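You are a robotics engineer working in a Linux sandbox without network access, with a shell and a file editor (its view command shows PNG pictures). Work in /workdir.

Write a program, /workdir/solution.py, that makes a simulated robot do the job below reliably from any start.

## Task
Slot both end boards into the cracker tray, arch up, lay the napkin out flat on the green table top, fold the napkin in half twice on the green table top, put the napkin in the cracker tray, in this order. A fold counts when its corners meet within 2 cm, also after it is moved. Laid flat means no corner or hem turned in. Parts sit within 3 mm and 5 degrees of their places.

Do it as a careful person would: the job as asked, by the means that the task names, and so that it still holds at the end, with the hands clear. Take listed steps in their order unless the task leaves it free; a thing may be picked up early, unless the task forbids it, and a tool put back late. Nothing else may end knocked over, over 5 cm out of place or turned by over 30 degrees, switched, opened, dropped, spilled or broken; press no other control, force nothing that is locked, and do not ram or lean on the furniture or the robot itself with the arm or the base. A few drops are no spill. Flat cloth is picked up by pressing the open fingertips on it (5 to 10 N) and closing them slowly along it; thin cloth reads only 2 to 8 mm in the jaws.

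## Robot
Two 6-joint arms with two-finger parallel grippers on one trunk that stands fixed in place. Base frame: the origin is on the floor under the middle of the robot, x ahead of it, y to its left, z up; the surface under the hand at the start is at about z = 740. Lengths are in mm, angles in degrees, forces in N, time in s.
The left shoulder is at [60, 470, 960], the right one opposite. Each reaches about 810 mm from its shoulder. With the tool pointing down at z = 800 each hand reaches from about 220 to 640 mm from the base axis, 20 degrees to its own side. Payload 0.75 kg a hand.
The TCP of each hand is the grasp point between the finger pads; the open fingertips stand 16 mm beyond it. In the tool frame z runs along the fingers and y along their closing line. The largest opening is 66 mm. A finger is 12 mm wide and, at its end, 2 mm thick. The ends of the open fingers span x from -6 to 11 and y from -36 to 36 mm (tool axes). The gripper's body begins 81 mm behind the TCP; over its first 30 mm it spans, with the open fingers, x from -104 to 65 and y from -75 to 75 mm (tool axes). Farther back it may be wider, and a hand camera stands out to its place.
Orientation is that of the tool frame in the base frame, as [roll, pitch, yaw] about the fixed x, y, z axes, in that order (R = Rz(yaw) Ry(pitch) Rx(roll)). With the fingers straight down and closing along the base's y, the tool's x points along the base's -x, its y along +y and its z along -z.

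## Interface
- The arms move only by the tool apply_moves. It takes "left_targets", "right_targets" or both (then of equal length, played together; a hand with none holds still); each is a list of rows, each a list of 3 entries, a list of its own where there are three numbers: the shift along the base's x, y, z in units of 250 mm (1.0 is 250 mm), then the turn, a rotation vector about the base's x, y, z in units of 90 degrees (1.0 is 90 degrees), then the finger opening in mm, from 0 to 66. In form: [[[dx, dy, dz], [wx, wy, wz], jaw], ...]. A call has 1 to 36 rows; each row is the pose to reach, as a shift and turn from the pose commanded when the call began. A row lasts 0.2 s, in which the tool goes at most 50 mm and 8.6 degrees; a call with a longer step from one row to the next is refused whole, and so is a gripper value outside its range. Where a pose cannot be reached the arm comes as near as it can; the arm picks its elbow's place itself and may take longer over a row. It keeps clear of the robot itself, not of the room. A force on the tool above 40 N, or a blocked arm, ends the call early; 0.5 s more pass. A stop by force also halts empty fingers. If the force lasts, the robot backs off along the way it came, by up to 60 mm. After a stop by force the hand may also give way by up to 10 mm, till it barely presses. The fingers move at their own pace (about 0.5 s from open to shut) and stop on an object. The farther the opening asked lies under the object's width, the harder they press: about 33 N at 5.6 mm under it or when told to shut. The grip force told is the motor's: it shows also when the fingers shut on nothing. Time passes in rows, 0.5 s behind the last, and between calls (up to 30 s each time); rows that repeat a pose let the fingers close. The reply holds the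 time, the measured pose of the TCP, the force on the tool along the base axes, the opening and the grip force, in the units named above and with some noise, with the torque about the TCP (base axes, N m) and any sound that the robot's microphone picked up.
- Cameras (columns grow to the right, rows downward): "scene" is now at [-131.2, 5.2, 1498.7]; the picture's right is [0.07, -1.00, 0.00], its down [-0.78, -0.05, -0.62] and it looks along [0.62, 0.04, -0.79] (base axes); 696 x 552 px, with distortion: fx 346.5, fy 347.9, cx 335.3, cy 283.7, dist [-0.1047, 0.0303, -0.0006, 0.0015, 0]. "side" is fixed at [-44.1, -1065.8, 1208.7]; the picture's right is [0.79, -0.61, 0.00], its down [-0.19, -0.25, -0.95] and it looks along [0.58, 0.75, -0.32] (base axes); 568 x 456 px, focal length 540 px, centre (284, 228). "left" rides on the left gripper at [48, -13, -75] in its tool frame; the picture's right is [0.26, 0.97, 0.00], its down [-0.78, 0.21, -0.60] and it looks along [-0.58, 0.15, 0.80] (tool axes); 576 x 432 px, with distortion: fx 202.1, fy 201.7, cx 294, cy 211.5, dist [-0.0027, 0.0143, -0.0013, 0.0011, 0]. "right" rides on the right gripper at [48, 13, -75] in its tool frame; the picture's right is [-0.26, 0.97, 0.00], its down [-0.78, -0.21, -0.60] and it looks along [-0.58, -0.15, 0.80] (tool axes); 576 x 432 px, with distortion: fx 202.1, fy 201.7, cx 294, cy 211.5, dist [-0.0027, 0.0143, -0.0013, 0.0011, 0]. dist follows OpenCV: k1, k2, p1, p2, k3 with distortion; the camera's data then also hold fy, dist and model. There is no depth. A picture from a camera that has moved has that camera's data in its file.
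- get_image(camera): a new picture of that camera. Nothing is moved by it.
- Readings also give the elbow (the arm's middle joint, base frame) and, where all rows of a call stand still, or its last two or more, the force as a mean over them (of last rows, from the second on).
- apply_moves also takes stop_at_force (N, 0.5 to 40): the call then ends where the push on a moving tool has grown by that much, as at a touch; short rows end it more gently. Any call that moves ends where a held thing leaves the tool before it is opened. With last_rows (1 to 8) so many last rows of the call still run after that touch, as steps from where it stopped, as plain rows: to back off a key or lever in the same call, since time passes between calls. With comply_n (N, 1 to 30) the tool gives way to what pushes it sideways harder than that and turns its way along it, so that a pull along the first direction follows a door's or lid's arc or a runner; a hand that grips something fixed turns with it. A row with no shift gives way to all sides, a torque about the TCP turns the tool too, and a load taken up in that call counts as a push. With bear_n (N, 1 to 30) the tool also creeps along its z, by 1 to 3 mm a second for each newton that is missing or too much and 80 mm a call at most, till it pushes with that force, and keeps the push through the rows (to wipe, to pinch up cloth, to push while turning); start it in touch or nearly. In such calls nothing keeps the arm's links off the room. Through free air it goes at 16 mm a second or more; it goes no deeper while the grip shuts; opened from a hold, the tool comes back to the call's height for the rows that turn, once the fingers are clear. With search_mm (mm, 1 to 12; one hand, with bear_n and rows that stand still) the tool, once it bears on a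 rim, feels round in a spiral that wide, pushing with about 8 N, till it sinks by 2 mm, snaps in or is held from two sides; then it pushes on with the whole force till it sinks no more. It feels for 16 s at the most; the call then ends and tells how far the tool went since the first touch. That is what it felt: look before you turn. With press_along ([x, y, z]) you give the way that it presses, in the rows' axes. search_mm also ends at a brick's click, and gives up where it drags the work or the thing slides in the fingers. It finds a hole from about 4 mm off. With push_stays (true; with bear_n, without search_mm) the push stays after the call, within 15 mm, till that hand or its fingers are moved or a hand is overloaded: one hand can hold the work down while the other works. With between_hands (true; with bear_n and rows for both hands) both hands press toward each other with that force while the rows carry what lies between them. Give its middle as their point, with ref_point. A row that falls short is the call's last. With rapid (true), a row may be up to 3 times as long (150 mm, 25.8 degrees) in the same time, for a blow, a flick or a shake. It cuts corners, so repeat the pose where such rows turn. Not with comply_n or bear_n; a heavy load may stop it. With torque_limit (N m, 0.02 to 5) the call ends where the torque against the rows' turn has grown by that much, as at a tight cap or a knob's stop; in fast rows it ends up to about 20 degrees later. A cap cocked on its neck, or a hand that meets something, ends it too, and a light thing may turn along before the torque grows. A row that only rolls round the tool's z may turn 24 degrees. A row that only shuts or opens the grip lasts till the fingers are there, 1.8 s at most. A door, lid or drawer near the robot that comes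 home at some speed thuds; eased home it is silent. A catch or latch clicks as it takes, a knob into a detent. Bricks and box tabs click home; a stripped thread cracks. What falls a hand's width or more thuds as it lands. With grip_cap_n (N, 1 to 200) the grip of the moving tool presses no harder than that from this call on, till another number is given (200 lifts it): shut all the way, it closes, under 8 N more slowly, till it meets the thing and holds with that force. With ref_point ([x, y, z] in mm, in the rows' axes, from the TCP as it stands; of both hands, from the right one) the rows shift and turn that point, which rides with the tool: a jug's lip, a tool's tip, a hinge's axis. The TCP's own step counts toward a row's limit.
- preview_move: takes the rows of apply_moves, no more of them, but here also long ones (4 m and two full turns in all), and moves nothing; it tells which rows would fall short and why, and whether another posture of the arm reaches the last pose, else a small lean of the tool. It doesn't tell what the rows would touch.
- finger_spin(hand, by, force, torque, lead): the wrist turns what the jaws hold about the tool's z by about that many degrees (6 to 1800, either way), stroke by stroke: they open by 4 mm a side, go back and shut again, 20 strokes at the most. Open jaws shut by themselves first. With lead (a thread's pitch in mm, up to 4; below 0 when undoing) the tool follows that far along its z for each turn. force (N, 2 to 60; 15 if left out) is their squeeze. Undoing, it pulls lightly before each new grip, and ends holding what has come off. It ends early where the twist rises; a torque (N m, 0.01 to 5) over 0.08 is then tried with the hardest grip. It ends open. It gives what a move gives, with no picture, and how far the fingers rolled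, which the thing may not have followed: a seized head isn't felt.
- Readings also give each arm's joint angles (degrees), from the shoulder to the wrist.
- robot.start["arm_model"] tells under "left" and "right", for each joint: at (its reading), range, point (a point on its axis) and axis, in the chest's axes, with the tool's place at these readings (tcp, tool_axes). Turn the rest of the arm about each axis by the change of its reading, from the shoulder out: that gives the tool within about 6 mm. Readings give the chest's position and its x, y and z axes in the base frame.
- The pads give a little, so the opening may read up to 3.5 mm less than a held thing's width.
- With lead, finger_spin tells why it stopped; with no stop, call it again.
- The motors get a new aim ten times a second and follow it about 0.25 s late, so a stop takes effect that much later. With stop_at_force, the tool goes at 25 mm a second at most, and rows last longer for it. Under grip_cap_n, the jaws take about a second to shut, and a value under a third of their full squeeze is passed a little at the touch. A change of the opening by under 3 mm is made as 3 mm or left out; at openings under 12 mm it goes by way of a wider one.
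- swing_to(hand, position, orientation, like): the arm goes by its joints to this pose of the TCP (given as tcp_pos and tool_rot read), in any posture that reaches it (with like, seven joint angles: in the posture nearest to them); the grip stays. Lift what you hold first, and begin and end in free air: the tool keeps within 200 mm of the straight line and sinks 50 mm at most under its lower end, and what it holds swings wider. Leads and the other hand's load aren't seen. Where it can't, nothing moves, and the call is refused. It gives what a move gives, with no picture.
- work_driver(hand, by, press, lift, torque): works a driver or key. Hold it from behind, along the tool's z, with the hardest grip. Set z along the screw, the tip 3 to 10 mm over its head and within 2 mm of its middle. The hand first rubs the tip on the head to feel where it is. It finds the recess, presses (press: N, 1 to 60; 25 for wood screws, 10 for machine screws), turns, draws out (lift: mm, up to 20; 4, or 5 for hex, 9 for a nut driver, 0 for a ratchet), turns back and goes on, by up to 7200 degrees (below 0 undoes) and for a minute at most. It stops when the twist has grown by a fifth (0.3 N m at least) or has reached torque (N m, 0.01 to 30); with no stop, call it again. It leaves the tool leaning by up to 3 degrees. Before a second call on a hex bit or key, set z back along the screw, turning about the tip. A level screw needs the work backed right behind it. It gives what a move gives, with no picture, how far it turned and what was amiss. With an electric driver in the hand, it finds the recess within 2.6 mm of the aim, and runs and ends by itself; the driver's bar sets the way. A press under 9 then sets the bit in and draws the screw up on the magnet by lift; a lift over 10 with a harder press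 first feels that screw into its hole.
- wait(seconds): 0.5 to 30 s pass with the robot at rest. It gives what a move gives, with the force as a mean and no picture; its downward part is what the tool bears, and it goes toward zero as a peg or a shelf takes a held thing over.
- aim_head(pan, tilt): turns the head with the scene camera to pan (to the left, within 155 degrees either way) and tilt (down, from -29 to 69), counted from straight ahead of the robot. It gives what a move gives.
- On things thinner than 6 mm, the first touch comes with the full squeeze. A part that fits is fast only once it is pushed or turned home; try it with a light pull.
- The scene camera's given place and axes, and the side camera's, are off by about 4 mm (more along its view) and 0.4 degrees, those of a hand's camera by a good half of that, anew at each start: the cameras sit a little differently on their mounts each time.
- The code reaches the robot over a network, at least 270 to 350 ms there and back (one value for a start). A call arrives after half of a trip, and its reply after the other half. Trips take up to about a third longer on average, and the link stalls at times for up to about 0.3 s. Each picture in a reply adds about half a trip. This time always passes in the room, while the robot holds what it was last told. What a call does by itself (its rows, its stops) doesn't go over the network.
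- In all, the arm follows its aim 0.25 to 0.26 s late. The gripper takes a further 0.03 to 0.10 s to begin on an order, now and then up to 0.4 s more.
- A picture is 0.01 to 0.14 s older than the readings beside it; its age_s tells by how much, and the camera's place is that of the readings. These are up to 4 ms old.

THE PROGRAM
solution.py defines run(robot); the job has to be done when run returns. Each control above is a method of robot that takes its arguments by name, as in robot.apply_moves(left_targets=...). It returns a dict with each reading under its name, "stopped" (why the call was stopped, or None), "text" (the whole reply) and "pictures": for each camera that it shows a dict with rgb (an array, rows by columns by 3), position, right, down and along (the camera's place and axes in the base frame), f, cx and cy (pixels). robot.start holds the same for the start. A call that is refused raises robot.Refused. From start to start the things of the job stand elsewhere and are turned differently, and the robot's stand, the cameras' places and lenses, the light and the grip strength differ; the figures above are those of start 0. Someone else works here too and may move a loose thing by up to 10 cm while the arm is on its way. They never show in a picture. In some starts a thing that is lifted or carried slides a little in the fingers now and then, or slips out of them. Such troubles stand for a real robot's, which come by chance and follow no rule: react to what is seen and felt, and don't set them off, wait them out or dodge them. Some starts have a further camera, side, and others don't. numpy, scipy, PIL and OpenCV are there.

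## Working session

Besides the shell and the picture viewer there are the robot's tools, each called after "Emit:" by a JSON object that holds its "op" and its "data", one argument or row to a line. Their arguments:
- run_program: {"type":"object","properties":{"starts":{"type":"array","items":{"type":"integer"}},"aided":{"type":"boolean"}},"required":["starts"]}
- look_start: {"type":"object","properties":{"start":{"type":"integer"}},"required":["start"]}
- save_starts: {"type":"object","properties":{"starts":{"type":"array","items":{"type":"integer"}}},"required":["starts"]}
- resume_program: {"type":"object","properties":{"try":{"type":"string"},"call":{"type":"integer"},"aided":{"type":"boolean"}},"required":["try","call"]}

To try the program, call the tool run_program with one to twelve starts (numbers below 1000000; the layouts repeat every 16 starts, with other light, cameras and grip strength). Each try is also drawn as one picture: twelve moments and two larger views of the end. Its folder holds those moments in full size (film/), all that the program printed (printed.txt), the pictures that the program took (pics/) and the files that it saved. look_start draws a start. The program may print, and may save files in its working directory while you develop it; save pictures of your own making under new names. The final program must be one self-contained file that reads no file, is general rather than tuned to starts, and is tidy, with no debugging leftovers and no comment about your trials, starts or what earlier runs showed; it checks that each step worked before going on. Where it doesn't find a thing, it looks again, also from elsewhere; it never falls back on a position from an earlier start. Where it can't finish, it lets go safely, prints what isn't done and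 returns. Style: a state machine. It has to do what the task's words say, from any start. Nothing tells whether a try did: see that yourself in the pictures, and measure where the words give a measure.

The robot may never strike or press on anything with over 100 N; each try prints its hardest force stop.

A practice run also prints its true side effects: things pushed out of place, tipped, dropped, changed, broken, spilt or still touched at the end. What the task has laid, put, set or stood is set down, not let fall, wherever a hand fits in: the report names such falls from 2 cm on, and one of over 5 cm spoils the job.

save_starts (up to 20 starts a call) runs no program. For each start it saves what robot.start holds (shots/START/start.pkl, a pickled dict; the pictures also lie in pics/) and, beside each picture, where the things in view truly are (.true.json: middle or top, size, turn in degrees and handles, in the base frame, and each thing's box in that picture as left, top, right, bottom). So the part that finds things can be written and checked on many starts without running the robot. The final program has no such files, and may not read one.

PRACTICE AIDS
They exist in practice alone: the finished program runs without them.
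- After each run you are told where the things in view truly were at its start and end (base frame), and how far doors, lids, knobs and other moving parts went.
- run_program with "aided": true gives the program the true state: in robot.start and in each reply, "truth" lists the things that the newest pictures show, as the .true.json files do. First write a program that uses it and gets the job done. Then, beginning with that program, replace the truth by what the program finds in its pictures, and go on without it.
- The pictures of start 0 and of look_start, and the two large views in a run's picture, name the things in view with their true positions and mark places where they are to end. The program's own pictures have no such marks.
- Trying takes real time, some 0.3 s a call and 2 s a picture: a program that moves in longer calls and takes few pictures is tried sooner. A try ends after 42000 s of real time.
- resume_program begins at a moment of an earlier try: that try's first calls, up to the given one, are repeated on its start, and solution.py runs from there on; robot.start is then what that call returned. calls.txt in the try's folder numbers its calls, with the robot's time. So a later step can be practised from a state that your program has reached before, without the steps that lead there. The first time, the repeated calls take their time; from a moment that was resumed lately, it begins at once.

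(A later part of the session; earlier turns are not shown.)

```bash
cd /workdir && ls && wc -l src/* && cat build.sh
```

```text
build.sh
dev
pics
runs
shots
solution.py
src
src_024
src_065
src_066
src_067
src_070
src_071
src_ctx12
src_ctx17
src_ctx18
src_ctx19a
src_ctx20a
src_ctx23
start0
v
   123 src/a_geom.py
   289 src/b_fit.py
   273 src/c_robot.py
   241 src/d_survey.py
   224 src/e_reach.py
   349 src/f_boards.py
   200 src/g_cloth.py
   441 src/h_plans.py
   229 src/i_hands.py
   497 src/j_job.py
  2866 total
#!/bin/bash
# build.sh            -> final program;  build.sh dev/x.py ... -> with harness and experiment
cd /workdir
if [ $# -eq 0 ]; then cat src/[a-z]_*.py > solution.py; else cat src/[a-z]_*.py dev/harness.py "$@" > solution.py; fi
python3 -m py_compile solution.py && rm -rf __pycache__; wc -l solution.py
  071 result (CLEAN, unaided; 90 min): OK 80(11) 84(10) 85(18.5) 88(17) 90(15) 91(16) 93(13); FAIL 83 (27, unseen), 86 (35, unseen), 89 (91: corner folded back unseen), 81 (layout 1 never flat), 95 (board slipped out, lies on table). = 7/12
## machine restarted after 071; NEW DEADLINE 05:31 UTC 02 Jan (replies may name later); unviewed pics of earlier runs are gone
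PLAN (17:30): (B) fold study batch: stepwise swing logs + right-hand pictures, re-swing while K2 is still held, forced nudges; (A) fallen-board recovery; (C) layout 1/7; 86 = tidy accepted seen 23 (slant .65 too small); 83 = top layers short along a hem (no outline evidence)
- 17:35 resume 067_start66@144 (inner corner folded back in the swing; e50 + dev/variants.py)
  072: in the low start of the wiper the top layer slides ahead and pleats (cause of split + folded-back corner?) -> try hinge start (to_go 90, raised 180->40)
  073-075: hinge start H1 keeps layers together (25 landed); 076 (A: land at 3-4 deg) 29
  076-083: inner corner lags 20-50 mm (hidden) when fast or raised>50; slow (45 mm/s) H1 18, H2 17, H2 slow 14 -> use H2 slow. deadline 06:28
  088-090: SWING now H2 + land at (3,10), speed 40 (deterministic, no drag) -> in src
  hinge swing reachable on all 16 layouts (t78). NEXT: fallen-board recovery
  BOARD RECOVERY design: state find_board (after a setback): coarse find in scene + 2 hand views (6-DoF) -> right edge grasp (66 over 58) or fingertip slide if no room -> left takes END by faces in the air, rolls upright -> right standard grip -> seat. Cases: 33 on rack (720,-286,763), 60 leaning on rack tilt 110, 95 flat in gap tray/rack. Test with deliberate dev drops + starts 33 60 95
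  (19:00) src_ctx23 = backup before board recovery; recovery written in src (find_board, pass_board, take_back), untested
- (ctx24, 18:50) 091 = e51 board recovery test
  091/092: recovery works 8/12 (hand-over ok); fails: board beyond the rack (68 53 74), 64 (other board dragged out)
```

```bash
cd /workdir && cat src/f_boards.py
```

```text
# ---------------------------------------------------------------- the end boards

GRIP_Z, BOARD_JAW, SLOT_DEPTH, CARRY_LIFT = BOARD_HEIGHT - 13, 30.0, WALL_TOP - TRAY_FLOOR, 84.0
PASSING_PLACE = (400.0, -20.0, 915.0)
BOARD_CORE = box([-40, 0, 40], [0], [12, 40])
GRIPS = [(yaw, lean, along) for yaw in (0, 180) for lean in (30, 35, 20, 10, 0) for along in (0, -15, 15, -30, 30, -42, 42)]


def board_grip(yaw, lean, along):
    """The tool on a board's top edge, in the board's axes."""
    return tool_pose([along, 0, GRIP_Z], yaw, lean) @ pose([-PAD_X, 0, 0])


def keeps_clear(T, gap, bodies, margin=4.0):
    points = apply(T, hand_points(gap))
    low = points[points[:, 2] < PLATFORM_TOP + 2 + margin]
    return (points[:, 2].min() > TABLE_Z + margin and not np.any(low[:, 0] < PLATFORM_X + 2 + margin)
            and all(body.clearance(points) > margin for body in bodies))


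def by_faces(arm):
    return arm.jaw == 0 and 5 < arm.gap < 13


def by_edges(arm):
    return arm.jaw == 0 and BOARD_HEIGHT - 9 < arm.gap < BOARD_HEIGHT + 4


def ease(arm, T, heights, least=2.0):
    """A cost that grows toward the end of the arm's reach at a pose and these heights over it; inf beyond."""
    slack = min(arm.slack(shifted(T, UP * height)) for height in heights)
    return np.inf if slack < least else (max(9 - slack, 0) / 4) ** 2


def tipped_poses(arm, board, grip, height):
    """(cost, tool pose, degrees) for a grip on a board that is tipped toward the robot about this height."""
    pivot = pose(UP * height)
    for tipped in (0, 4, 8, 12, 18, 26):
        T = board @ pivot @ pose(rotation=rot_x(tipped)) @ inverse(pivot) @ grip
        cost = ease(arm, T, (0, 45)) + (tipped / 6) ** 2 + 8 * (tipped > 8)
        if cost < np.inf:
            yield cost, T, tipped
        if cost < 0.5:
            return


def ways_to_take(arm, board, others, grips=GRIPS):
    """(cost, tool pose, opening, grip) for a board that stands upright."""
    found = []
    for yaw, lean, along in grips:
        grip = board_grip(yaw, lean, along)
        for cost, T, tipped in tipped_poses(arm, board, grip, 25):
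            if keeps_clear(T, BOARD_JAW, others):
                found.append((cost + ((lean - 30) / 25) ** 2 + (along / 40) ** 2, T, BOARD_JAW + 0.7 * tipped, grip))
    return sorted(found, key=lambda way: way[0])


def ways_to_seat(arm, start, grip, tray, side, margin):
    """(cost, the board's pose in the tray's axes) for a board held with this grip, coming from the start pose."""
    found = []
    for half_turn in (0, 180):
        seat = slot_pose(side) @ pose(rotation=rot_z(half_turn))
        T = tray[0].frame.world @ seat @ grip
        cost = ease(arm, T, (0, CARRY_LIFT), max(margin / 2, 0))
        if cost < np.inf and keeps_clear(T, BOARD_JAW, tray, margin):
            cost += 2 * (not keeps_clear(T, BOARD_JAW, tray, margin + 6))
            roll = arm.joints(T)[5]
            found.append((cost + (max(abs(roll) - 110, 0) / 50) ** 2 + abs(roll - arm.joints(start)[5]) / 150, seat))
    return sorted(found, key=lambda way: way[0])


def plan_fetch(arm, board, others, tray, side, suits=lambda T: True):
    """The best (tool in the board's axes, opening) that takes a standing board so that it can go into this slot; or None."""
    plans = []
    for cost, T, jaw, grip in [way for way in ways_to_take(arm, board, others + tray) if suits(way[1])][:30]:
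        plans += [(cost + way[0], inverse(board) @ T, jaw) for way in ways_to_seat(arm, T, grip, tray, side, 4.0)[:1]]
    return min(plans, key=lambda plan: plan[0])[1:] if plans else None


def plan_pull(arm, rack, grip, tray, table, before):
    """The least (move in its own axes, tool pose) that brings the rack within easy reach, after the moves before."""
    home, options = rack[0].frame.world, []
    outline = np.array([[x, y, 0] for x in np.linspace(-118, 118, 9) for y in (-40, 40)])
    walls = Body(Solid([box([-125, 125], [-128, 128], [-50, 50])]), tray[0].frame)
    margin = min(walls.clearance(apply(home, outline)) - 1, 10)
    tallest = max(table.at(table.height, apply(home, outline)).max(), TABLE_Z + LOW_THINGS)
    for shift, swing in itertools.product((0, 10, 20, 30, 38, 55, 75), (0, -7, 7, -14, 14, -21, 21)):
        move = pose([0, -shift, 0], rot_z(swing))
        T, (distance, angle) = home @ move, apart(before @ move, pose())
        held = min(tipped_poses(arm, T @ rack[1].frame.local, grip, 8), key=lambda way: way[0], default=None)
        if (held is None or walls.clearance(apply(T, outline)) < margin
                or table.at(table.height, apply(T, outline)).max() > tallest):
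            continue
        cost = 0.5 * held[0] + 3 * (shift != 0 or swing != 0) + (distance / 25) ** 2 + (angle / 15) ** 2
        cost += 30 * (distance > 42 or angle > 24)
        if len(rack) == 3:
            ways = ways_to_take(arm, T @ rack[2].frame.guess, tray, GRIPS[::3])
            cost += ways[0][0] if ways else 60
        options.append((cost, move, held[1]))
    return min(options, key=lambda option: option[0])[1:] if options else (pose(), None)


def face_of(board):
    """Axes in the middle of a lying board's upper face, with x along the board and z out of the face."""
    return board @ BOARD_MIDDLE @ pose(rotation=rot_x(-90 * np.sign(board[2, 1]))) @ pose(UP * 5)


def plan_picking(arm, board, bodies, margin):
    """The best tool pose, or None, with the open fingers beside both long edges of a lying board."""
    found, face = [], face_of(board)
    for yaw, lean, along in itertools.product((0, 180), range(-40, 41, 10), (0, -20, 20, -38, 38)):
        T = face @ touch_pose(np.array([along, 0, -8.5]), yaw, lean, yaw, WIDE_GAP)
        cost, tips = ease(arm, T, (0, 45)), apply(T, box([-1, 10], [-35, 35], [TIP - 6]))
        if cost < np.inf and keeps_clear(T, WIDE_GAP, bodies, margin) and all(body.clearance(tips) > margin for body in bodies):
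            found.append((cost + (lean / 25) ** 2 + (along / 40) ** 2 + effort(arm, T, 11), T))
    return min(found, key=lambda way: way[0])[1] if found else None


def plan_slide(arm, board, bodies, table):
    """The shortest stroke of the fingertips that slides a lying board, along and then across, to where it can be picked up."""
    face, points = face_of(board), apply(board, BOARD.points[::3]) + UP * 2
    outward = bearing(face[:3, 3] - SHOULDER[arm.name])
    margin = min(0, *(body.clearance(points) for body in bodies)) - 3
    tallest = max(table.at(table.height, points).max(), TABLE_Z + LOW_THINGS) + 15
    for step in sorted(itertools.product(range(-210, 211, 30), (0, -20, 20, -45, 45, -70, 70, -110, 110)), key=np.linalg.norm):
        shifts = np.cumsum([np.zeros(3), *(face[:3, :2] * step).T], axis=0) * [1, 1, 0]
        swept = np.vstack([points + shift for shift in np.linspace(shifts[:-1], shifts[1:], 5).reshape(-1, 3)])
        if (min(body.clearance(swept) for body in bodies) < margin or table.at(table.height, swept).max() > tallest
                or swept[:, 0].min() < table.near or plan_picking(arm, shifted(board, shifts[-1]), bodies, 5) is None):
            continue
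        for lead, lean, off in itertools.product((0, 40, 75), range(0, 64, 9), (0, -45, 45, -90, 90)):
            stroke = [touch_pose(face[:3, 3] + lead * unit(shifts[1]) + 1.1 * shift, outward + 180 + off, lean, outward, STROKE_GAP)
                      for shift in shifts]
            if all(ease(arm, T, (0, 45)) < 2 and keeps_clear(T, STROKE_GAP, bodies) for T in stroke):
                return stroke
    raise Setback("the fallen board is out of reach")


def righting(board):
    """Poses in which a board in the air turns upright about its length."""
    upright = pose(PASSING_PLACE, rot_z(90 * np.sign(board[1, 0])))
    return [blend(board @ BOARD_MIDDLE, upright, part) @ inverse(BOARD_MIDDLE) for part in np.linspace(0, 1, 5)]


def plan_passing(arm, grip, other):
    """(the board's pose, the other hand's grip) to pass a board that is held by its edges, so that it can be turned upright."""
    found = []
    for end, yaw, pitch, roll, aside, about in itertools.product((1, -1), (0, -20, 20), (0, 18, 36), (90, 65, 115), (0, -50), (0, 180)):
        attitude = rot_x(pitch) @ rot_z(90 * end + yaw) @ rot_x(-roll * np.sign(grip[1, 2]))
        board = pose(np.add(PASSING_PLACE, [0, aside, 0]), attitude) @ inverse(BOARD_MIDDLE)
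        hold = tool_pose([end * (BOARD_HALF - 24), 0, 22], about, 45, 90 + 90 * end) @ pose([-PAD_X, 0, 0])
        way = [board @ hold @ pose(-UP * 100)] + [T @ hold for T in righting(board)]
        cost = ease(arm, board @ grip, (0, 55)) + max(ease(other, T, [0], 6) for T in way)
        if cost < np.inf and other.follows(way) and hands_apart([board @ grip, board @ hold], WIDE_GAP):
            cost += np.abs(other.joints(way[1]) - other.joints(way[-1])).sum() / 150 + effort(other, way[1], 11)
            found.append((cost + abs(arm.joints(board @ grip)[5] - arm.q[5]) / 150 + abs(roll - 90) / 50, board, hold))
    if not found:
        raise Setback("the board cannot be passed to the other hand")
    return min(found, key=lambda option: option[0])[1:]


class Joiner:
    """Moves boards into the tray with one hand, watching with its camera and the scene camera.

    The other hand helps to turn a fallen board upright. Their grips are kept as the tool's pose in the board's axes.
    """

    def __init__(self, rig, arm, helper):
        self.rig, self.arm, self.helper = rig, arm, helper
        self.drift, self.grip, self.helping, self.last_place = np.eye(4), None, None, arm.tip

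    def look(self):
        return [self.rig.look(self.arm, 1.5, 0.5), self.rig.look()]

    def measure(self, shots, bodies, others=()):
        """Fits bodies to the pictures and notes how far the hand truly is from its reading; returns the agreements."""
        scores = fit(shots, bodies, others, outline=(9, 5), edge=(3, 2, 1.5))
        self.drift = self.arm.pose @ inverse(shots[0].hand.world)
        return scores

    def go(self, path, **options):
        return self.rig.move({self.arm: [self.drift @ T for T in path]}, **options)

    def back_off(self):
        if self.grip is not None:
            self.last_place = self.arm.tip
        self.rig.grip([self.arm], WIDE_GAP if self.arm.gap > 45 else BOARD_JAW)
        self.rig.move({self.arm: self.arm.nearest(shifted(self.arm.pose, UP * 55))}, speed=110)
        self.grip = None

    def holds(self):
        return self.grip is not None and (by_faces(self.arm) or by_edges(self.arm))

    def close_on(self, bodies, others, grip, jaw, back, held):
        """Looks at the first of these bodies, a board, from just behind a grip, and shuts the fingers on it."""
        rig, arm, board = self.rig, self.arm, bodies[0].frame
        rig.travel({arm: arm.nearest(shifted(board.world @ grip, back * 45))}, jaw=jaw, height=880)
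        if self.measure(self.look(), bodies, others)[:, 0].mean() < 0.45:
            raise Setback("the board is not where it was")
        for heights in ((30, 13), (0,)):
            way = [arm.nearest(self.drift @ shifted(board.world @ grip, back * height)) for height in heights]
            if rig.move({arm: way}, speed=70, hold=1)["stopped"]:
                raise Setback("the fingers met something on the way to the board")
            rig.settle({arm: way[-1]})
        rig.grip([arm], 0.0)
        if not held(arm):
            raise Setback("the fingers did not get hold of the board")
        self.grip = inverse(board.world) @ inverse(self.drift) @ arm.pose

    def take(self, bodies, others, plan):
        """Takes the first of these bodies, a standing board, by its faces."""
        if plan is None:
            raise Setback("the board is out of reach")
        self.close_on(bodies, others, *plan, bodies[0].frame.world[:3, 2], by_faces)
        yaw = 0 if self.grip[0, 0] > 0 else 180
        lean = math.degrees(math.atan2(self.grip[0, 2], -self.grip[2, 2])) * (1 if yaw == 0 else -1)
        self.grip = tool_pose(self.grip[:3, 3] * [1, 0, 1], yaw, lean)

    def locate(self, guesses, bodies, others):
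        """Looks from two sides at a board that is near one of these poses, and at the bodies beside it; returns its pose."""
        rig, arm = self.rig, self.arm
        middle, shots = apply(guesses[0], BOARD_MIDDLE[:3, 3]), [rig.look()]
        for side in (-35, 35):
            back = bearing(SHOULDER[arm.name] - middle) + side
            rig.travel({arm: arm.nearest(viewing_pose(middle, middle + 170 * heading(back) + UP * 190, back, 42))}, jaw=WIDE_GAP)
            shots.append(rig.look(arm, 1.5, 0.5))
        fits = [best_fit(shots, [[loose_board(T)]], outline=(30, 15, 8, 4), likeness=board_likeness) for T in guesses]
        fits += [best_fit(shots, [[loose_board(T)]], bodies, outline=(30, 15, 8, 4), likeness=board_likeness) for T in guesses[-3:]]
        board = max((score * all(body.clearance(apply(board.frame.world, BOARD_CORE)) > 3 for body in bodies), k, board)
                    for k, ((board,), score) in enumerate(fits))[2]
        if fit(shots, [board] + bodies, others)[:, 0].mean() < 0.45:
            raise Setback("the board is not to be made out")
        self.last_place = board.frame.world[:3, 3]
        return board.frame.world

    def pass_on(self):
        """Gives the board that is held by its edges to the other hand, which takes one end by its faces."""
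        rig, arm, helper = self.rig, self.arm, self.helper
        board, hold = plan_passing(arm, self.grip, helper)
        rig.travel({arm: board @ self.grip})
        T = arm.pose @ inverse(self.grip) @ hold
        rig.travel({helper: T @ pose(-UP * 100)}, jaw=WIDE_GAP)
        rig.move({helper: T}, speed=60, hold=1)
        rig.grip([helper], 0.0)
        self.helping = hold
        if not by_faces(helper):
            self.withdraw_helper()
            raise Setback("the other hand did not get hold of the board")

    def turn_upright(self):
        """Leaves the board to the other hand, which turns it upright; returns its pose."""
        self.back_off()
        self.rig.park(self.arm)
        self.rig.move({self.helper: [T @ self.helping for T in righting(self.helper.pose @ inverse(self.helping))]}, speed=100)
        if not by_faces(self.helper):
            raise Setback("the board slipped from the fingers")
        return self.helper.pose @ inverse(self.helping)

    def withdraw_helper(self):
        self.rig.grip([self.helper], PINCH_GAP)
        self.helping, self.last_place = None, self.helper.tip
        self.rig.move({self.helper: self.helper.nearest(self.helper.pose @ pose(-UP * 90))}, speed=110)
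        self.rig.park(self.helper)

    def pull(self, T):
        """Slides the rack over the table by the board that is held in it."""
        self.go([shifted(inverse(self.drift) @ self.arm.pose, UP * 1.5), shifted(T, UP * 1.5)], speed=45, hold=1)

    def lift(self):
        """Draws the board straight up to the height at which it is carried."""
        arm, start = self.arm, self.arm.pose
        rise = TABLE_Z + RACK_FLOOR + GRIP_Z + CARRY_LIFT - start[2, 3]
        if rise > 45:
            self.rig.move({arm: shifted(start, UP * 20)}, speed=50)
            self.rig.move({arm: [arm.nearest(shifted(start, UP * height)) for height in (45, rise)]}, speed=120)
        if not self.holds():
            raise Setback("the board slipped from the fingers")

    def board_in_hand(self, shots, others):
        """The held board as the pictures show it: where it was gripped, or else where it has slid to."""
        best, at_pads = (0.0, None), pose(self.grip[:3, 3])
        for drop, tilt in itertools.product((0, 9, -9, 18), (0, 10, -10, 22, -22)):
            slid = inverse(self.grip) @ at_pads @ pose(-UP * drop, rot_y(tilt)) @ inverse(at_pads)
            board = Body(BOARD, Frame(slid, Play([5, 0.3, 4], [0.4, 3, 0.4]), Frame(self.arm.pose)))
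            _, score = best_fit(shots, [[board]], others, outline=(9, 5), edge=(3, 2), likeness=board_likeness)
            best = max(best, (score, board.frame.local), key=lambda found: found[0])
            if score > 0.6:
                break
        if best[0] < 0.3:
            raise Setback("the board is not to be seen in the fingers")
        return Body(BOARD, Frame(best[1], Play([4, 0.3, 4], [0.4, 3, 0.4]), shots[0].hand))

    def aim(self, tray, seated):
        """Measures the tray and the board in the hand anew; returns the tray's bodies."""
        shots, tray = self.look(), tray_bodies(tray[0].frame.world, seated)
        board = self.board_in_hand(shots, tray)
        scores = self.measure(shots, tray + [board])
        self.grip = inverse(board.frame.local)
        if scores[:, 0].max() < 0.5:
            raise Setback("the tray is not where it was")
        return tray

    def seat(self, tray, seat, seated):
        """Enters one end of the board, lays it against the wall, then levels the board and presses it down."""
        def at(height, along=0.0, tilt=0.0):
            return tray[0].frame.world @ seat @ pose([along * end, 0, height], rot_y(tilt * end)) @ self.grip

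        rig, arm, end = self.rig, self.arm, np.sign(self.grip[0, 0])
        self.drift = np.eye(4)
        rig.travel({arm: at(SLOT_DEPTH + 20)}, height=TABLE_Z + GRIP_Z + CARRY_LIFT)
        for _ in range(3):
            tray = self.aim(tray, seated)
            goal = self.drift @ at(SLOT_DEPTH + 20)
            if np.dot(apart(arm.pose, goal), [1.0, 2.0]) < 12:
                break
            if not keeps_clear(at(0), BOARD_JAW, tray, -2.0):
                raise Setback("the board has turned too far in the fingers")
            rig.move({arm: goal}, speed=80)
        self.go([at(SLOT_DEPTH + 12, -2.5, 3.5)], speed=60, hold=1)
        rig.settle({arm: self.drift @ at(SLOT_DEPTH + 12, -2.5, 3.5)}, 1.2)
        way = [at(SLOT_DEPTH - 3, -2.5, 3.5), at(SLOT_DEPTH - 3, 1.8, 3.5), at(SLOT_DEPTH - 12, 1.5)]
        if not self.go(way, speed=22, hold=1, stop_at_force=22)["stopped"]:
            self.go([at(12, 1.5)], speed=25, stop_at_force=22)
            rig.play({arm: [(arm.q, 0.0)] * 6}, bear_n=9, press_along=DOWN)
        if by_faces(arm) and (inverse(self.drift) @ arm.pose)[2, 3] < at(7)[2, 3]:
            tray = self.aim(tray, seated)
            off = inverse(at(0) @ inverse(self.grip)) @ inverse(self.drift) @ arm.pose @ inverse(self.grip)
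            feet = apply(off, box([-BOARD_HALF, BOARD_HALF], [0], [0]))
            if np.abs(feet[:, 1]).max() < 4 and feet[:, 2].max() < 4:
                self.back_off()
                return tray
        rig.move({arm: arm.nearest(shifted(arm.pose, UP * 45))}, speed=70)
        raise Setback("the board did not go into its slot")

    def put_down(self, tray):
        """Lowers the held board until it touches, over the tray's floor if the hand has it upright, and lets go."""
        if self.helping is None and by_faces(self.arm):
            poses = [tray[0].frame.world @ pose(UP * TRAY_FLOOR, rot_z(yaw)) @ self.grip for yaw in (45, 135, 225, 315)]
            self.rig.travel({self.arm: shifted(max(poses, key=self.arm.slack), UP * 30)}, height=TABLE_Z + GRIP_Z + CARRY_LIFT + 20)
        if self.helping is not None:
            self.turn_upright()
        arm = self.arm if self.helping is None else self.helper
        self.rig.move({arm: arm.nearest(shifted(arm.pose, UP * (TABLE_Z + 18 - arm.pose[2, 3])))}, speed=25, stop_at_force=10)
        if self.helping is None:
            self.back_off()
        else:
            self.withdraw_helper()
```

```bash
cd /workdir && cat src/j_job.py
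```

```text
# ---------------------------------------------------------------- the job

STEPS = ("slot both end boards into the tray", "lay the napkin out flat", "fold the napkin twice", "put the napkin in the tray")
GAZES = ((0.0, 52.0), (-12.0, 55.0), (12.0, 49.0))
ASIDE = (0.0, 220.0, 0.0)

# Seconds after which laying the napkin out is given up.
PATIENCE = 3800.0

# The share of the fingertips' turn that the cloth under them follows.
TWIST_YIELD = 0.75

# Per state: how often it may be entered, and the state that follows a setback in it.
STATES = {
    "orient": (4, "orient"), "fetch_board": (8, "count_boards"), "seat_board": (10, "count_boards"),
    "find_board": (12, "count_boards"), "pass_board": (5, "count_boards"), "take_back": (6, "count_boards"),
    "count_boards": (24, "count_boards"), "spread": (80, "set_down"), "drag": (14, "set_down"), "peel": (8, "set_down"),
    "hang": (22, "set_down"), "turn": (24, "set_down"), "shove": (24, "set_down"), "draw_back": (24, "set_down"),
    "smooth": (12, "set_down"), "fold": (8, "set_down"), "check_fold": (40, "set_down"), "aim": (14, "set_down"),
    "gather": (10, "set_down"), "stow": (10, "set_down"), "inspect": (10, "inspect"), "tidy": (8, "inspect"),
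    "retrieve": (6, "set_down"), "set_down": (24, "set_down"), "give_up": (2, "give_up")}


class Job:
    """The state machine: each state is a method that returns the name of the next."""

    def __init__(self, robot):
        self.rig = Rig(robot)
        self.arms = self.left, self.right = self.rig.left, self.rig.right
        self.deadline = time.monotonic() + PATIENCE
        self.joiner, self.hands = Joiner(self.rig, self.right, self.left), Hands(self.rig)
        self.steps_done, self.visits, self.setbacks, self.gaze = 0, dict.fromkeys(STATES, 0), dict.fromkeys(STATES, 0), 0
        self.tray, self.seated, self.rack, self.racked, self.rack_moved = None, [], None, [-1, 1], pose()
        self.table, self.cloth, self.home, self.goal, self.rest = None, None, None, None, None
        self.leading, self.moves, self.open_corner, self.aims, self.haul = np.zeros(3), [], None, 0, None

    def run(self):
        state = "orient"
        while state != "done":
            state = self.step(state)
        print("Not done: " + "; ".join(STEPS[self.steps_done:]) if self.steps_done < len(STEPS) else "The job is done.")

    def step(self, state):
        limit, recovery = STATES[state]
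        self.visits[state] += 1
        if self.visits[state] > limit:
            return "done" if state == "give_up" else "give_up"
        try:
            print(state.replace("_", " "), end="; ")
            return getattr(self, state)()
        except (Setback, ArithmeticError, LookupError, RuntimeError, TypeError, ValueError, cv2.error) as setback:
            print(f"setback: {setback!r}")
            self.setbacks[state] += 1
            return recovery

    # ------------------------------------------------------------ looking

    @property
    def tray_pose(self):
        return self.tray[0].frame.world

    def search(self, find, name):
        """What find makes of a scene picture; as long as that is None, the head looks from another direction."""
        for _ in GAZES:
            found = find(self.rig.look())
            if found is not None:
                return found
            self.gaze = (self.gaze + 1) % len(GAZES)
            self.rig.call("aim_head", pan=GAZES[self.gaze][0], tilt=GAZES[self.gaze][1])
        raise Setback(f"{name} is not to be seen")

    def track_tray(self, shot):
        """Brings the tray's place up to date; returns the picture if that shows it."""
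        if self.tray is not None:
            tray = tray_bodies(self.tray_pose, self.seated)
            if best_fit([shot], [tray], outline=(5, 3), edge=(2, 1.5))[1] > 0.55:
                self.tray = tray
                return shot
        T = find_tray(shot, self.seated)
        if T is None:
            return None
        self.tray = tray_bodies(T, self.seated)
        return shot

    def view_napkin(self):
        """Looks at the table with the hands out of the way; the cloth is None if the napkin is all in the tray."""
        def find(shot):
            table = self.track_tray(shot) and Table(shot, self.tray_pose)
            return table if table and (table.cloth is not None or table.stowed is not None or table.draped) else None

        self.rig.park(*self.arms)
        self.table = self.search(find, "the napkin")
        self.cloth = None if self.table.cloth is None else Cloth(self.table)
        self.home = free_middle(self.table)
        return self.table, self.cloth

    def orient(self):
        """Finds the tray, and calibrates both arms and all cameras on it."""
        rig, left, right = self.rig, self.left, self.right
        rig.park(left, right)
        rig.call("aim_head", pan=GAZES[self.gaze][0], tilt=GAZES[self.gaze][1])
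        self.search(self.track_tray, "the tray")
        tray = self.tray_pose
        middle, views = tray[:3, 3] + UP * 20, []
        for group in ([(right, middle + [-80, -40, 350], 180, 8), (left, [380, 330, 1000], 90, 52)],
                      [(right, middle + [-60, 230, 260], 90, 48)],
                      [(right, middle + [40, -120, 280], 90, 0), (left, [450, 150, 1000], 45, 50)],
                      [(right, middle + [-100, -200, 300], 230, 45), (left, [330, 20, 1000], 100, 45)]):
            rig.travel({arm: arm.nearest(viewing_pose(middle, np.array(eye), yaw, slant)) for arm, eye, yaw, slant in group})
            for arm, *_ in group:
                shot = rig.look(arm, 15, 5)
                mount = measure_mount(shot, arm)
                if fit([shot], [Body(TRAY, Frame(tray))], outline=(40, 30, 20, 10, 5)).min() > 0.5:
                    views.append((arm, arm.q.copy(), shot, mount))
        rig.park(left, right)
        self.tray = tray_bodies(calibrate(rig, rig.look(), views, tray), ())
        return "fetch_board"

    # ------------------------------------------------------------ the boards

    def fetch_board(self):
        """Takes the nearest board out of the rack."""
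        def find(shot):
            rack = self.track_tray(shot) and find_rack(shot, self.racked, self.tray)
            return rack and (rack, Table(shot, self.tray_pose))

        self.rig.park(self.right)
        (rack, nearest, *rest), table = self.search(find, "the rack")
        self.rack = rack.frame.world
        plan = plan_fetch(self.right, nearest.frame.world, rest, self.tray, self.slot)
        rack, nearest, *rest = bodies = rack_bodies(self.rack, self.racked)
        self.joiner.take([nearest, rack] + rest, self.tray, plan)
        move, T = plan_pull(self.right, bodies, self.joiner.grip, self.tray, table, self.rack_moved)
        self.rack, self.racked, self.rack_moved = rack.frame.world @ move, self.racked[1:], self.rack_moved @ move
        if not np.allclose(move, pose()):
            self.joiner.pull(T)
        self.joiner.lift()
        return "seat_board"

    @property
    def slot(self):
        """The free slot farthest from the rack."""
        rack = self.tray_pose if self.rack is None else self.rack
        return max({-1, 1} - set(self.seated), key=lambda side: apart(self.tray_pose @ slot_pose(side), rack)[0])

    def find_board(self):
        """Looks for a board that is neither in the rack nor in a slot, and picks it up or slides it to where it can."""
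        def find(shot):
            guesses = self.track_tray(shot) and spot_board(shot, self.tray + rack, joiner.last_place, radius)
            return (guesses, Table(shot, self.tray_pose)) if guesses else None

        arm, joiner, radius = self.right, self.joiner, 210 + 70 * self.setbacks["find_board"]
        rack = [] if self.rack is None else rack_bodies(self.rack, self.racked)
        self.rig.park(*self.arms)
        guesses, table = self.search(find, "the fallen board")
        board = joiner.locate(guesses, rack, self.tray)
        plan = board[2, 2] > 0.7 and plan_fetch(arm, board, rack[1:], self.tray, self.slot)
        if plan:
            joiner.take([loose_board(board, 0.2)], rack + self.tray, plan)
            joiner.lift()
            return "seat_board"
        T = plan_picking(arm, board, rack + self.tray, 1.0)
        if T is None:
            self.hands.draw({arm: plan_slide(arm, board, rack + self.tray, table)})
            return "find_board"
        joiner.close_on([loose_board(board, 0.2)], rack + self.tray, inverse(board) @ T, WIDE_GAP, face_of(board)[:3, 2], by_edges)
        joiner.lift()
        return "pass_board"

    def pass_board(self):
        """Passes the fallen board to the left hand."""
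        self.joiner.pass_on()
        return "take_back"

    def take_back(self):
        """Has the left hand turn the board upright, and takes it from there by its arch."""
        held = self.joiner.turn_upright()
        board = self.joiner.locate([shifted(held, (0, 0, height)) for height in (0, -15, 15)], [], [])
        self.joiner.take([loose_board(board, 0.2)], [], plan_fetch(
            self.right, board, [], self.tray, self.slot, lambda T: hands_apart([T, self.left.pose], BOARD_JAW)))
        self.joiner.withdraw_helper()
        self.search(self.track_tray, "the tray")
        return "seat_board"

    def seat_board(self):
        """Slots the board in the hand into the tray."""
        slot = self.slot
        ways = ways_to_seat(self.right, self.right.pose, self.joiner.grip, self.tray, slot, -2.0)
        if not ways:
            raise Setback("the slot is out of reach")
        tray = self.joiner.seat(self.tray, ways[0][1], self.seated)
        self.seated.append(slot)
        self.tray = tray_bodies(tray[0].frame.world, self.seated)
        return self.after_boards()

    def count_boards(self):
        """After a setback: goes on with a board that is still in the fingers, or else looks which slots are filled."""
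        if self.joiner.helping is not None:
            if by_faces(self.left):
                return "take_back"
            self.joiner.withdraw_helper()
        if self.joiner.holds():
            self.joiner.lift()
            self.search(self.track_tray, "the tray")
            return "seat_board" if by_faces(self.right) else "pass_board"
        self.joiner.back_off()
        self.rig.park(self.right)
        self.seated = seated_boards(self.search(self.track_tray, "the tray"), self.tray_pose)
        self.tray = tray_bodies(self.tray_pose, self.seated)
        if self.setbacks["fetch_board"] > 3:
            self.racked = []
        return self.after_boards()

    def after_boards(self):
        if len(self.seated) < 2:
            return "find_board" if len(self.seated) + len(self.racked) < 2 else "fetch_board"
        self.steps_done = 1
        return "spread"

    # ------------------------------------------------------------ laying the napkin flat

    def spread(self):
        """Looks at the napkin and decides how to get it flat."""
        table, cloth = self.view_napkin()
        self.steps_done, self.goal = 1, self.home
        if time.monotonic() > self.deadline:
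            return "give_up"
        if cloth is None or (table.stowed is not None or table.draped) and cloth.share < 0.3:
            return "retrieve"
        lenience = min(1 + 0.04 * max(len(self.moves) - 8, 0), 1.4)
        if cloth.outline[:, 0].min() > table.near + 4:
            if cloth.flaws(cloth.ears if self.just("smooth") else ()) < (1 if cloth.ears else lenience):
                self.steps_done = 2
                return "fold"
            if self.just("shove") and cloth.flaws(cloth.ears) < lenience:
                return "smooth"
        if self.just("turn") and cloth.share > 0.74:
            return "shove"
        if cloth.nearly_open and sum(move in ("turn", "shove") for move in self.moves[-8:]) < 8:
            if cloth.worst_hem(self.leading) == NEAR_HEM:
                if not self.just("shove", "shove"):
                    return "shove"
            elif self.just("shove") or "turn" not in self.moves[-3:]:
                return "turn"
        if not cloth.nearly_open and self.moves[-4:].count("hang") >= 3 and "drag" not in self.moves[-4:]:
            self.goal = self.home + ASIDE
        if np.linalg.norm(cloth.middle - self.goal) > 130:
            return "drag"
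        return "peel" if cloth.share < 0.35 and any(map(self.just, ("fold", "hang", "stow"))) else "hang"

    def just(self, *moves):
        """Whether these were the last things done to the napkin."""
        return tuple(self.moves[-len(moves):]) == moves

    def note(self, move):
        self.moves.append(move)
        self.open_corner = None

    def drag(self):
        """Slides the napkin over the table by its foremost part, which also loosens a heap."""
        strokes = plan_drag(self.table, self.cloth, self.arms, self.goal)
        if strokes is None:
            raise Setback("the napkin is out of reach")
        self.note("drag")
        self.hands.draw(strokes)
        self.leading = np.zeros(3)
        return "spread"

    def peel(self):
        """Opens a folded or tightly heaped napkin by carrying its uppermost corner over the rest."""
        plan = plan_peel(self.table, self.cloth, self.left, heading(-90) if self.open_corner is None else self.open_corner)
        if plan is None:
            return "hang"
        self.note("peel")
        self.hands.take(plan[0])
        self.hands.follow(plan[1], speed=130)
        self.hands.release([self.left])
        self.leading = np.zeros(3)
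        return "spread"

    def hang(self):
        """Lifts the napkin by the ends of its most hem-like edge, stretches it and lays it out."""
        margin = CORNER_INSET + 5 * self.setbacks["hang"] % 15
        edges = self.cloth.edges(self.leading)
        plan = plan_hang(self.table, edges, self.cloth, self.arms, self.home, margin)
        if edges and edges[0][0] < 4 and (plan is None or plan[0] > edges[0][0] + 3.5) and not self.just("swivel"):
            strokes = plan_swivel(self.table, self.cloth, self.arms, self.home, *edges[0][1:])
            if strokes:
                self.note("swivel")
                self.hands.draw(strokes)
                self.leading = np.zeros(3)
                return "spread"
        if plan is None:
            self.goal = self.home + ASIDE
            return "drag"
        _, poses, way = plan
        self.note("hang")
        self.hands.take(poses)
        paths = plan_lift(self.table, self.pair(), self.home)
        if paths is None:
            raise Setback("the napkin cannot be lifted")
        self.hands.follow(paths, speed=130, hold=2)
        self.hands.stretch(self.left, self.right)
        lay, paths = plan_opening(self.table, self.pair(), self.home, way)
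        self.hands.lay_out(paths, lay.travel)
        self.leading = lay.travel
        return "spread"

    def pair(self):
        return Pair({arm: arm.pose for arm in self.arms})

    def turn(self):
        """Gives the napkin a quarter turn on the table, to bring its worst hem toward the robot."""
        self.note("turn")
        rest = resting_place(self.table, self.arms, self.home)
        for way in {RIGHT_HEM: [-1], FAR_HEM: [-1, 1], LEFT_HEM: [1]}[self.cloth.worst_hem(self.leading)]:
            spin = 90 * way + wrap(bearing(rest[1] - rest[0]) - bearing(self.cloth.normals[FAR_HEM]))
            strokes = plan_turn(self.table, self.cloth, self.arms, rest.mean(axis=0), spin)
            if strokes:
                self.hands.draw(strokes)
                self.leading = rot_z(90 * way) @ self.leading
                return "spread"
        return "hang"

    def shove(self):
        """Pushes the napkin over the table's near edge, where a hem that is turned in drops open."""
        self.note("shove")
        self.rest = resting_place(self.table, self.arms, self.home)
        strokes = plan_shove(self.table, self.cloth, self.arms, self.rest)
        if strokes is None:
            return "hang"
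        self.hands.draw(strokes)
        return "draw_back"

    def draw_back(self):
        """Draws the napkin back onto the table by its far corners, which pulls it smooth."""
        table, cloth = self.view_napkin()
        strokes = cloth and plan_draw_back(table, cloth, self.arms, self.rest)
        if not strokes:
            return "spread" if cloth is None else "drag"
        self.hands.draw(strokes)
        return "spread"

    def smooth(self):
        """Strokes corner tips that stand up outward and presses them flat."""
        self.note("smooth")
        for k in self.cloth.ears:
            stroke = plan_smoothing(self.table, self.arms, self.cloth.corners[k], unit(self.cloth.corners[k] - self.cloth.middle))
            if stroke:
                self.hands.smooth(*stroke)
                self.rig.park(stroke[0])
        return "spread"

    # ------------------------------------------------------------ folding and stowing

    def fold(self):
        """Lifts the napkin by its middle line and lays it down doubled; then swings one end of the crease onto the other."""
        left, right = self.arms
        plan = plan_fold(self.table, self.arms, self.cloth.corners, self.tray_pose)
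        if plan is None or self.setbacks["fold"] % 3 == 2:
            self.setbacks["fold"] += plan is not None
            return "hang" if self.just("shove", "shove") else "shove"
        poses, lay, paths = plan
        self.note("fold")
        self.hands.take(poses)
        self.hands.lay_fold(paths)
        other_end = right.tip
        self.hands.release([right], 14 * lay.travel)
        self.rig.park(right)
        swing = swing_path(self.table, left, left.pose, other_end, lay.travel)
        if swing is None:
            raise Setback("the second fold is out of reach")
        self.hands.follow(swing, speed=40)
        self.hands.release([left], 14 * lay.travel)
        self.open_corner, self.aims = -unit(lay.travel + lay.across), 0
        return "check_fold"

    def check_fold(self):
        """Looks whether the napkin is a neat quarter, and whether its closed corner points to the tray."""
        _, cloth = self.view_napkin()
        if cloth is None or not cloth.folded:
            print("The napkin does not lie neatly folded; laying it out again.")
            return "spread"
        corner, outward = cloth.corner_toward(-self.open_corner)
        self.open_corner = -outward
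        if self.aims < 3 and (Haul(self.tray_pose, cloth.middle).direction @ outward < math.cos(math.radians(22))
                              or tray_distance(self.tray_pose, corner) < 22):
            return "aim"
        return "stow" if self.steps_done == 3 else "gather"

    def aim(self):
        """Turns the folded napkin so that its closed corner points to the tray."""
        self.aims += 1
        plan = plan_twist(self.table, self.arms, self.cloth, -self.open_corner, self.tray_pose)
        if plan is None:
            raise Setback("the folded napkin is out of reach")
        self.hands.twist(*plan)
        self.open_corner = rot_z(TWIST_YIELD * wrap(tool_yaw(plan[2]) - tool_yaw(plan[1]))) @ self.open_corner
        return "check_fold"

    def gather(self):
        """Looks at the napkin's four corners from close by and brings them together."""
        corner, outward = self.cloth.corner_toward(self.open_corner)
        poses = plan_straddle(self.table, self.right, self.left, corner, outward)
        if poses is None:
            return "aim" if self.aims < 3 else "spread"
        if not self.hands.gather(poses, self.right, self.left, corner, outward):
            print("The napkin's corners do not meet; laying it out again.")
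            return "spread"
        self.steps_done = 3
        return "check_fold"

    def stow(self):
        """Takes the folded napkin by its closed corner and draws it over the rim into the tray."""
        arm, middle = self.right, self.cloth.middle
        corner, outward = self.cloth.corner_toward(-self.open_corner)
        poses = plan_straddle(self.table, self.left, arm, corner, outward, lambda T: Haul(self.tray_pose, middle).path(arm, T))
        if poses is None:
            return "aim" if self.aims < 3 else "spread"
        self.hands.bite(poses, self.left, arm, corner, outward)
        self.track_tray(self.rig.look())
        self.haul = Haul(self.tray_pose, middle)
        path = self.haul.path(arm, arm.pose)
        if path is None:
            raise Setback("the tray is out of reach with the napkin")
        self.note("stow")
        self.hands.follow({arm: path}, speed=90)
        self.hands.release([arm], gap=PINCH_GAP)
        return "inspect"

    def inspect(self):
        """Looks whether the napkin lies in the tray."""
        table, cloth = self.view_napkin()
        if table.stowed is None or table.draped or cloth is not None and cloth.share > 0.03:
            print("The napkin is not all in the tray; laying it out again.")
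            return "spread"
        return "tidy"

    def tidy(self):
        """Looks from close by whether the corners still meet in the tray, and nudges them together if not."""
        arm, (corner, outward) = self.right, self.haul.tail
        above = arm.nearest(tip_pose(corner - outward * 14 + UP * (BOARD_HEIGHT + 12), bearing(outward)))
        self.rig.travel({arm: above}, jaw=WIDE_GAP, height=860)
        corner, spread = self.hands.tips(arm, corner, outward)
        for gap in TIDY_GAPS:
            outward = unit(corner - self.haul.end)
            plan = spread > TIDY_SPREAD and plan_tidy(self.table, arm, corner, outward, spread)
            if not plan:
                break
            self.hands.tidy(arm, *plan, outward, gap)
            self.rig.travel({arm: above}, jaw=WIDE_GAP, height=820)
            corner, spread = self.hands.tips(arm, corner, outward)
        self.rig.park(arm)
        if spread > TIDY_SPREAD + 5:
            print("The napkin's corners have come apart; laying it out again.")
            return "spread"
        self.steps_done = 4
        return "done"

    # ------------------------------------------------------------ recovery

    def retrieve(self):
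        """Pinches the napkin where it lies in the tray, to lay it back on the table."""
        depth = depth_in(self.table.stowed & self.table.chart.polygon(apply(self.tray_pose, box([-70, 70], [-70, 70], [0]))))
        point = self.table.chart.place(np.unravel_index(depth.argmax(), depth.shape))
        stances = [stance for along in (0, 45, 90, 135)
                   for stance in self.table.stances(self.right, point, along + 20 * self.visits["retrieve"], level=TRAY_FLOOR)]
        if not stances:
            raise Setback("the napkin is out of reach in the tray")
        self.hands.take({self.right: min(stances, key=lambda stance: stance[0])[1]})
        return "set_down"

    def set_down(self):
        """Lays what the hands still hold of the napkin on the free table, and frees them."""
        holding = [arm for arm in self.arms if holds_cloth(arm)]
        if holding and (max(arm.tip[2] for arm in holding) > TABLE_Z + 70 or tray_distance(self.tray_pose, holding[0].tip) < 1):
            self.open_corner = None
            self.hands.rise([arm for arm in self.arms if arm not in holding and arm.tip[2] < TABLE_Z + 30])
            self.rig.park(*(arm for arm in self.arms if arm not in holding))
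            self.rig.move(plan_setting_down(self.table, holding, self.home), speed=110)
        self.hands.release([arm for arm in self.arms if arm in holding or arm.tip[2] < TABLE_Z + 30], gap=DRAW_GAP)
        return "spread" if self.open_corner is None else "check_fold"

    def give_up(self):
        """Puts down what the hands hold and takes them clear."""
        if self.joiner.holds() or self.joiner.helping is not None:
            self.joiner.put_down(self.tray)
        elif self.table is not None:
            self.set_down()
        self.rig.park(*self.arms)
        return "done"


def run(robot):
    Job(robot).run()
```

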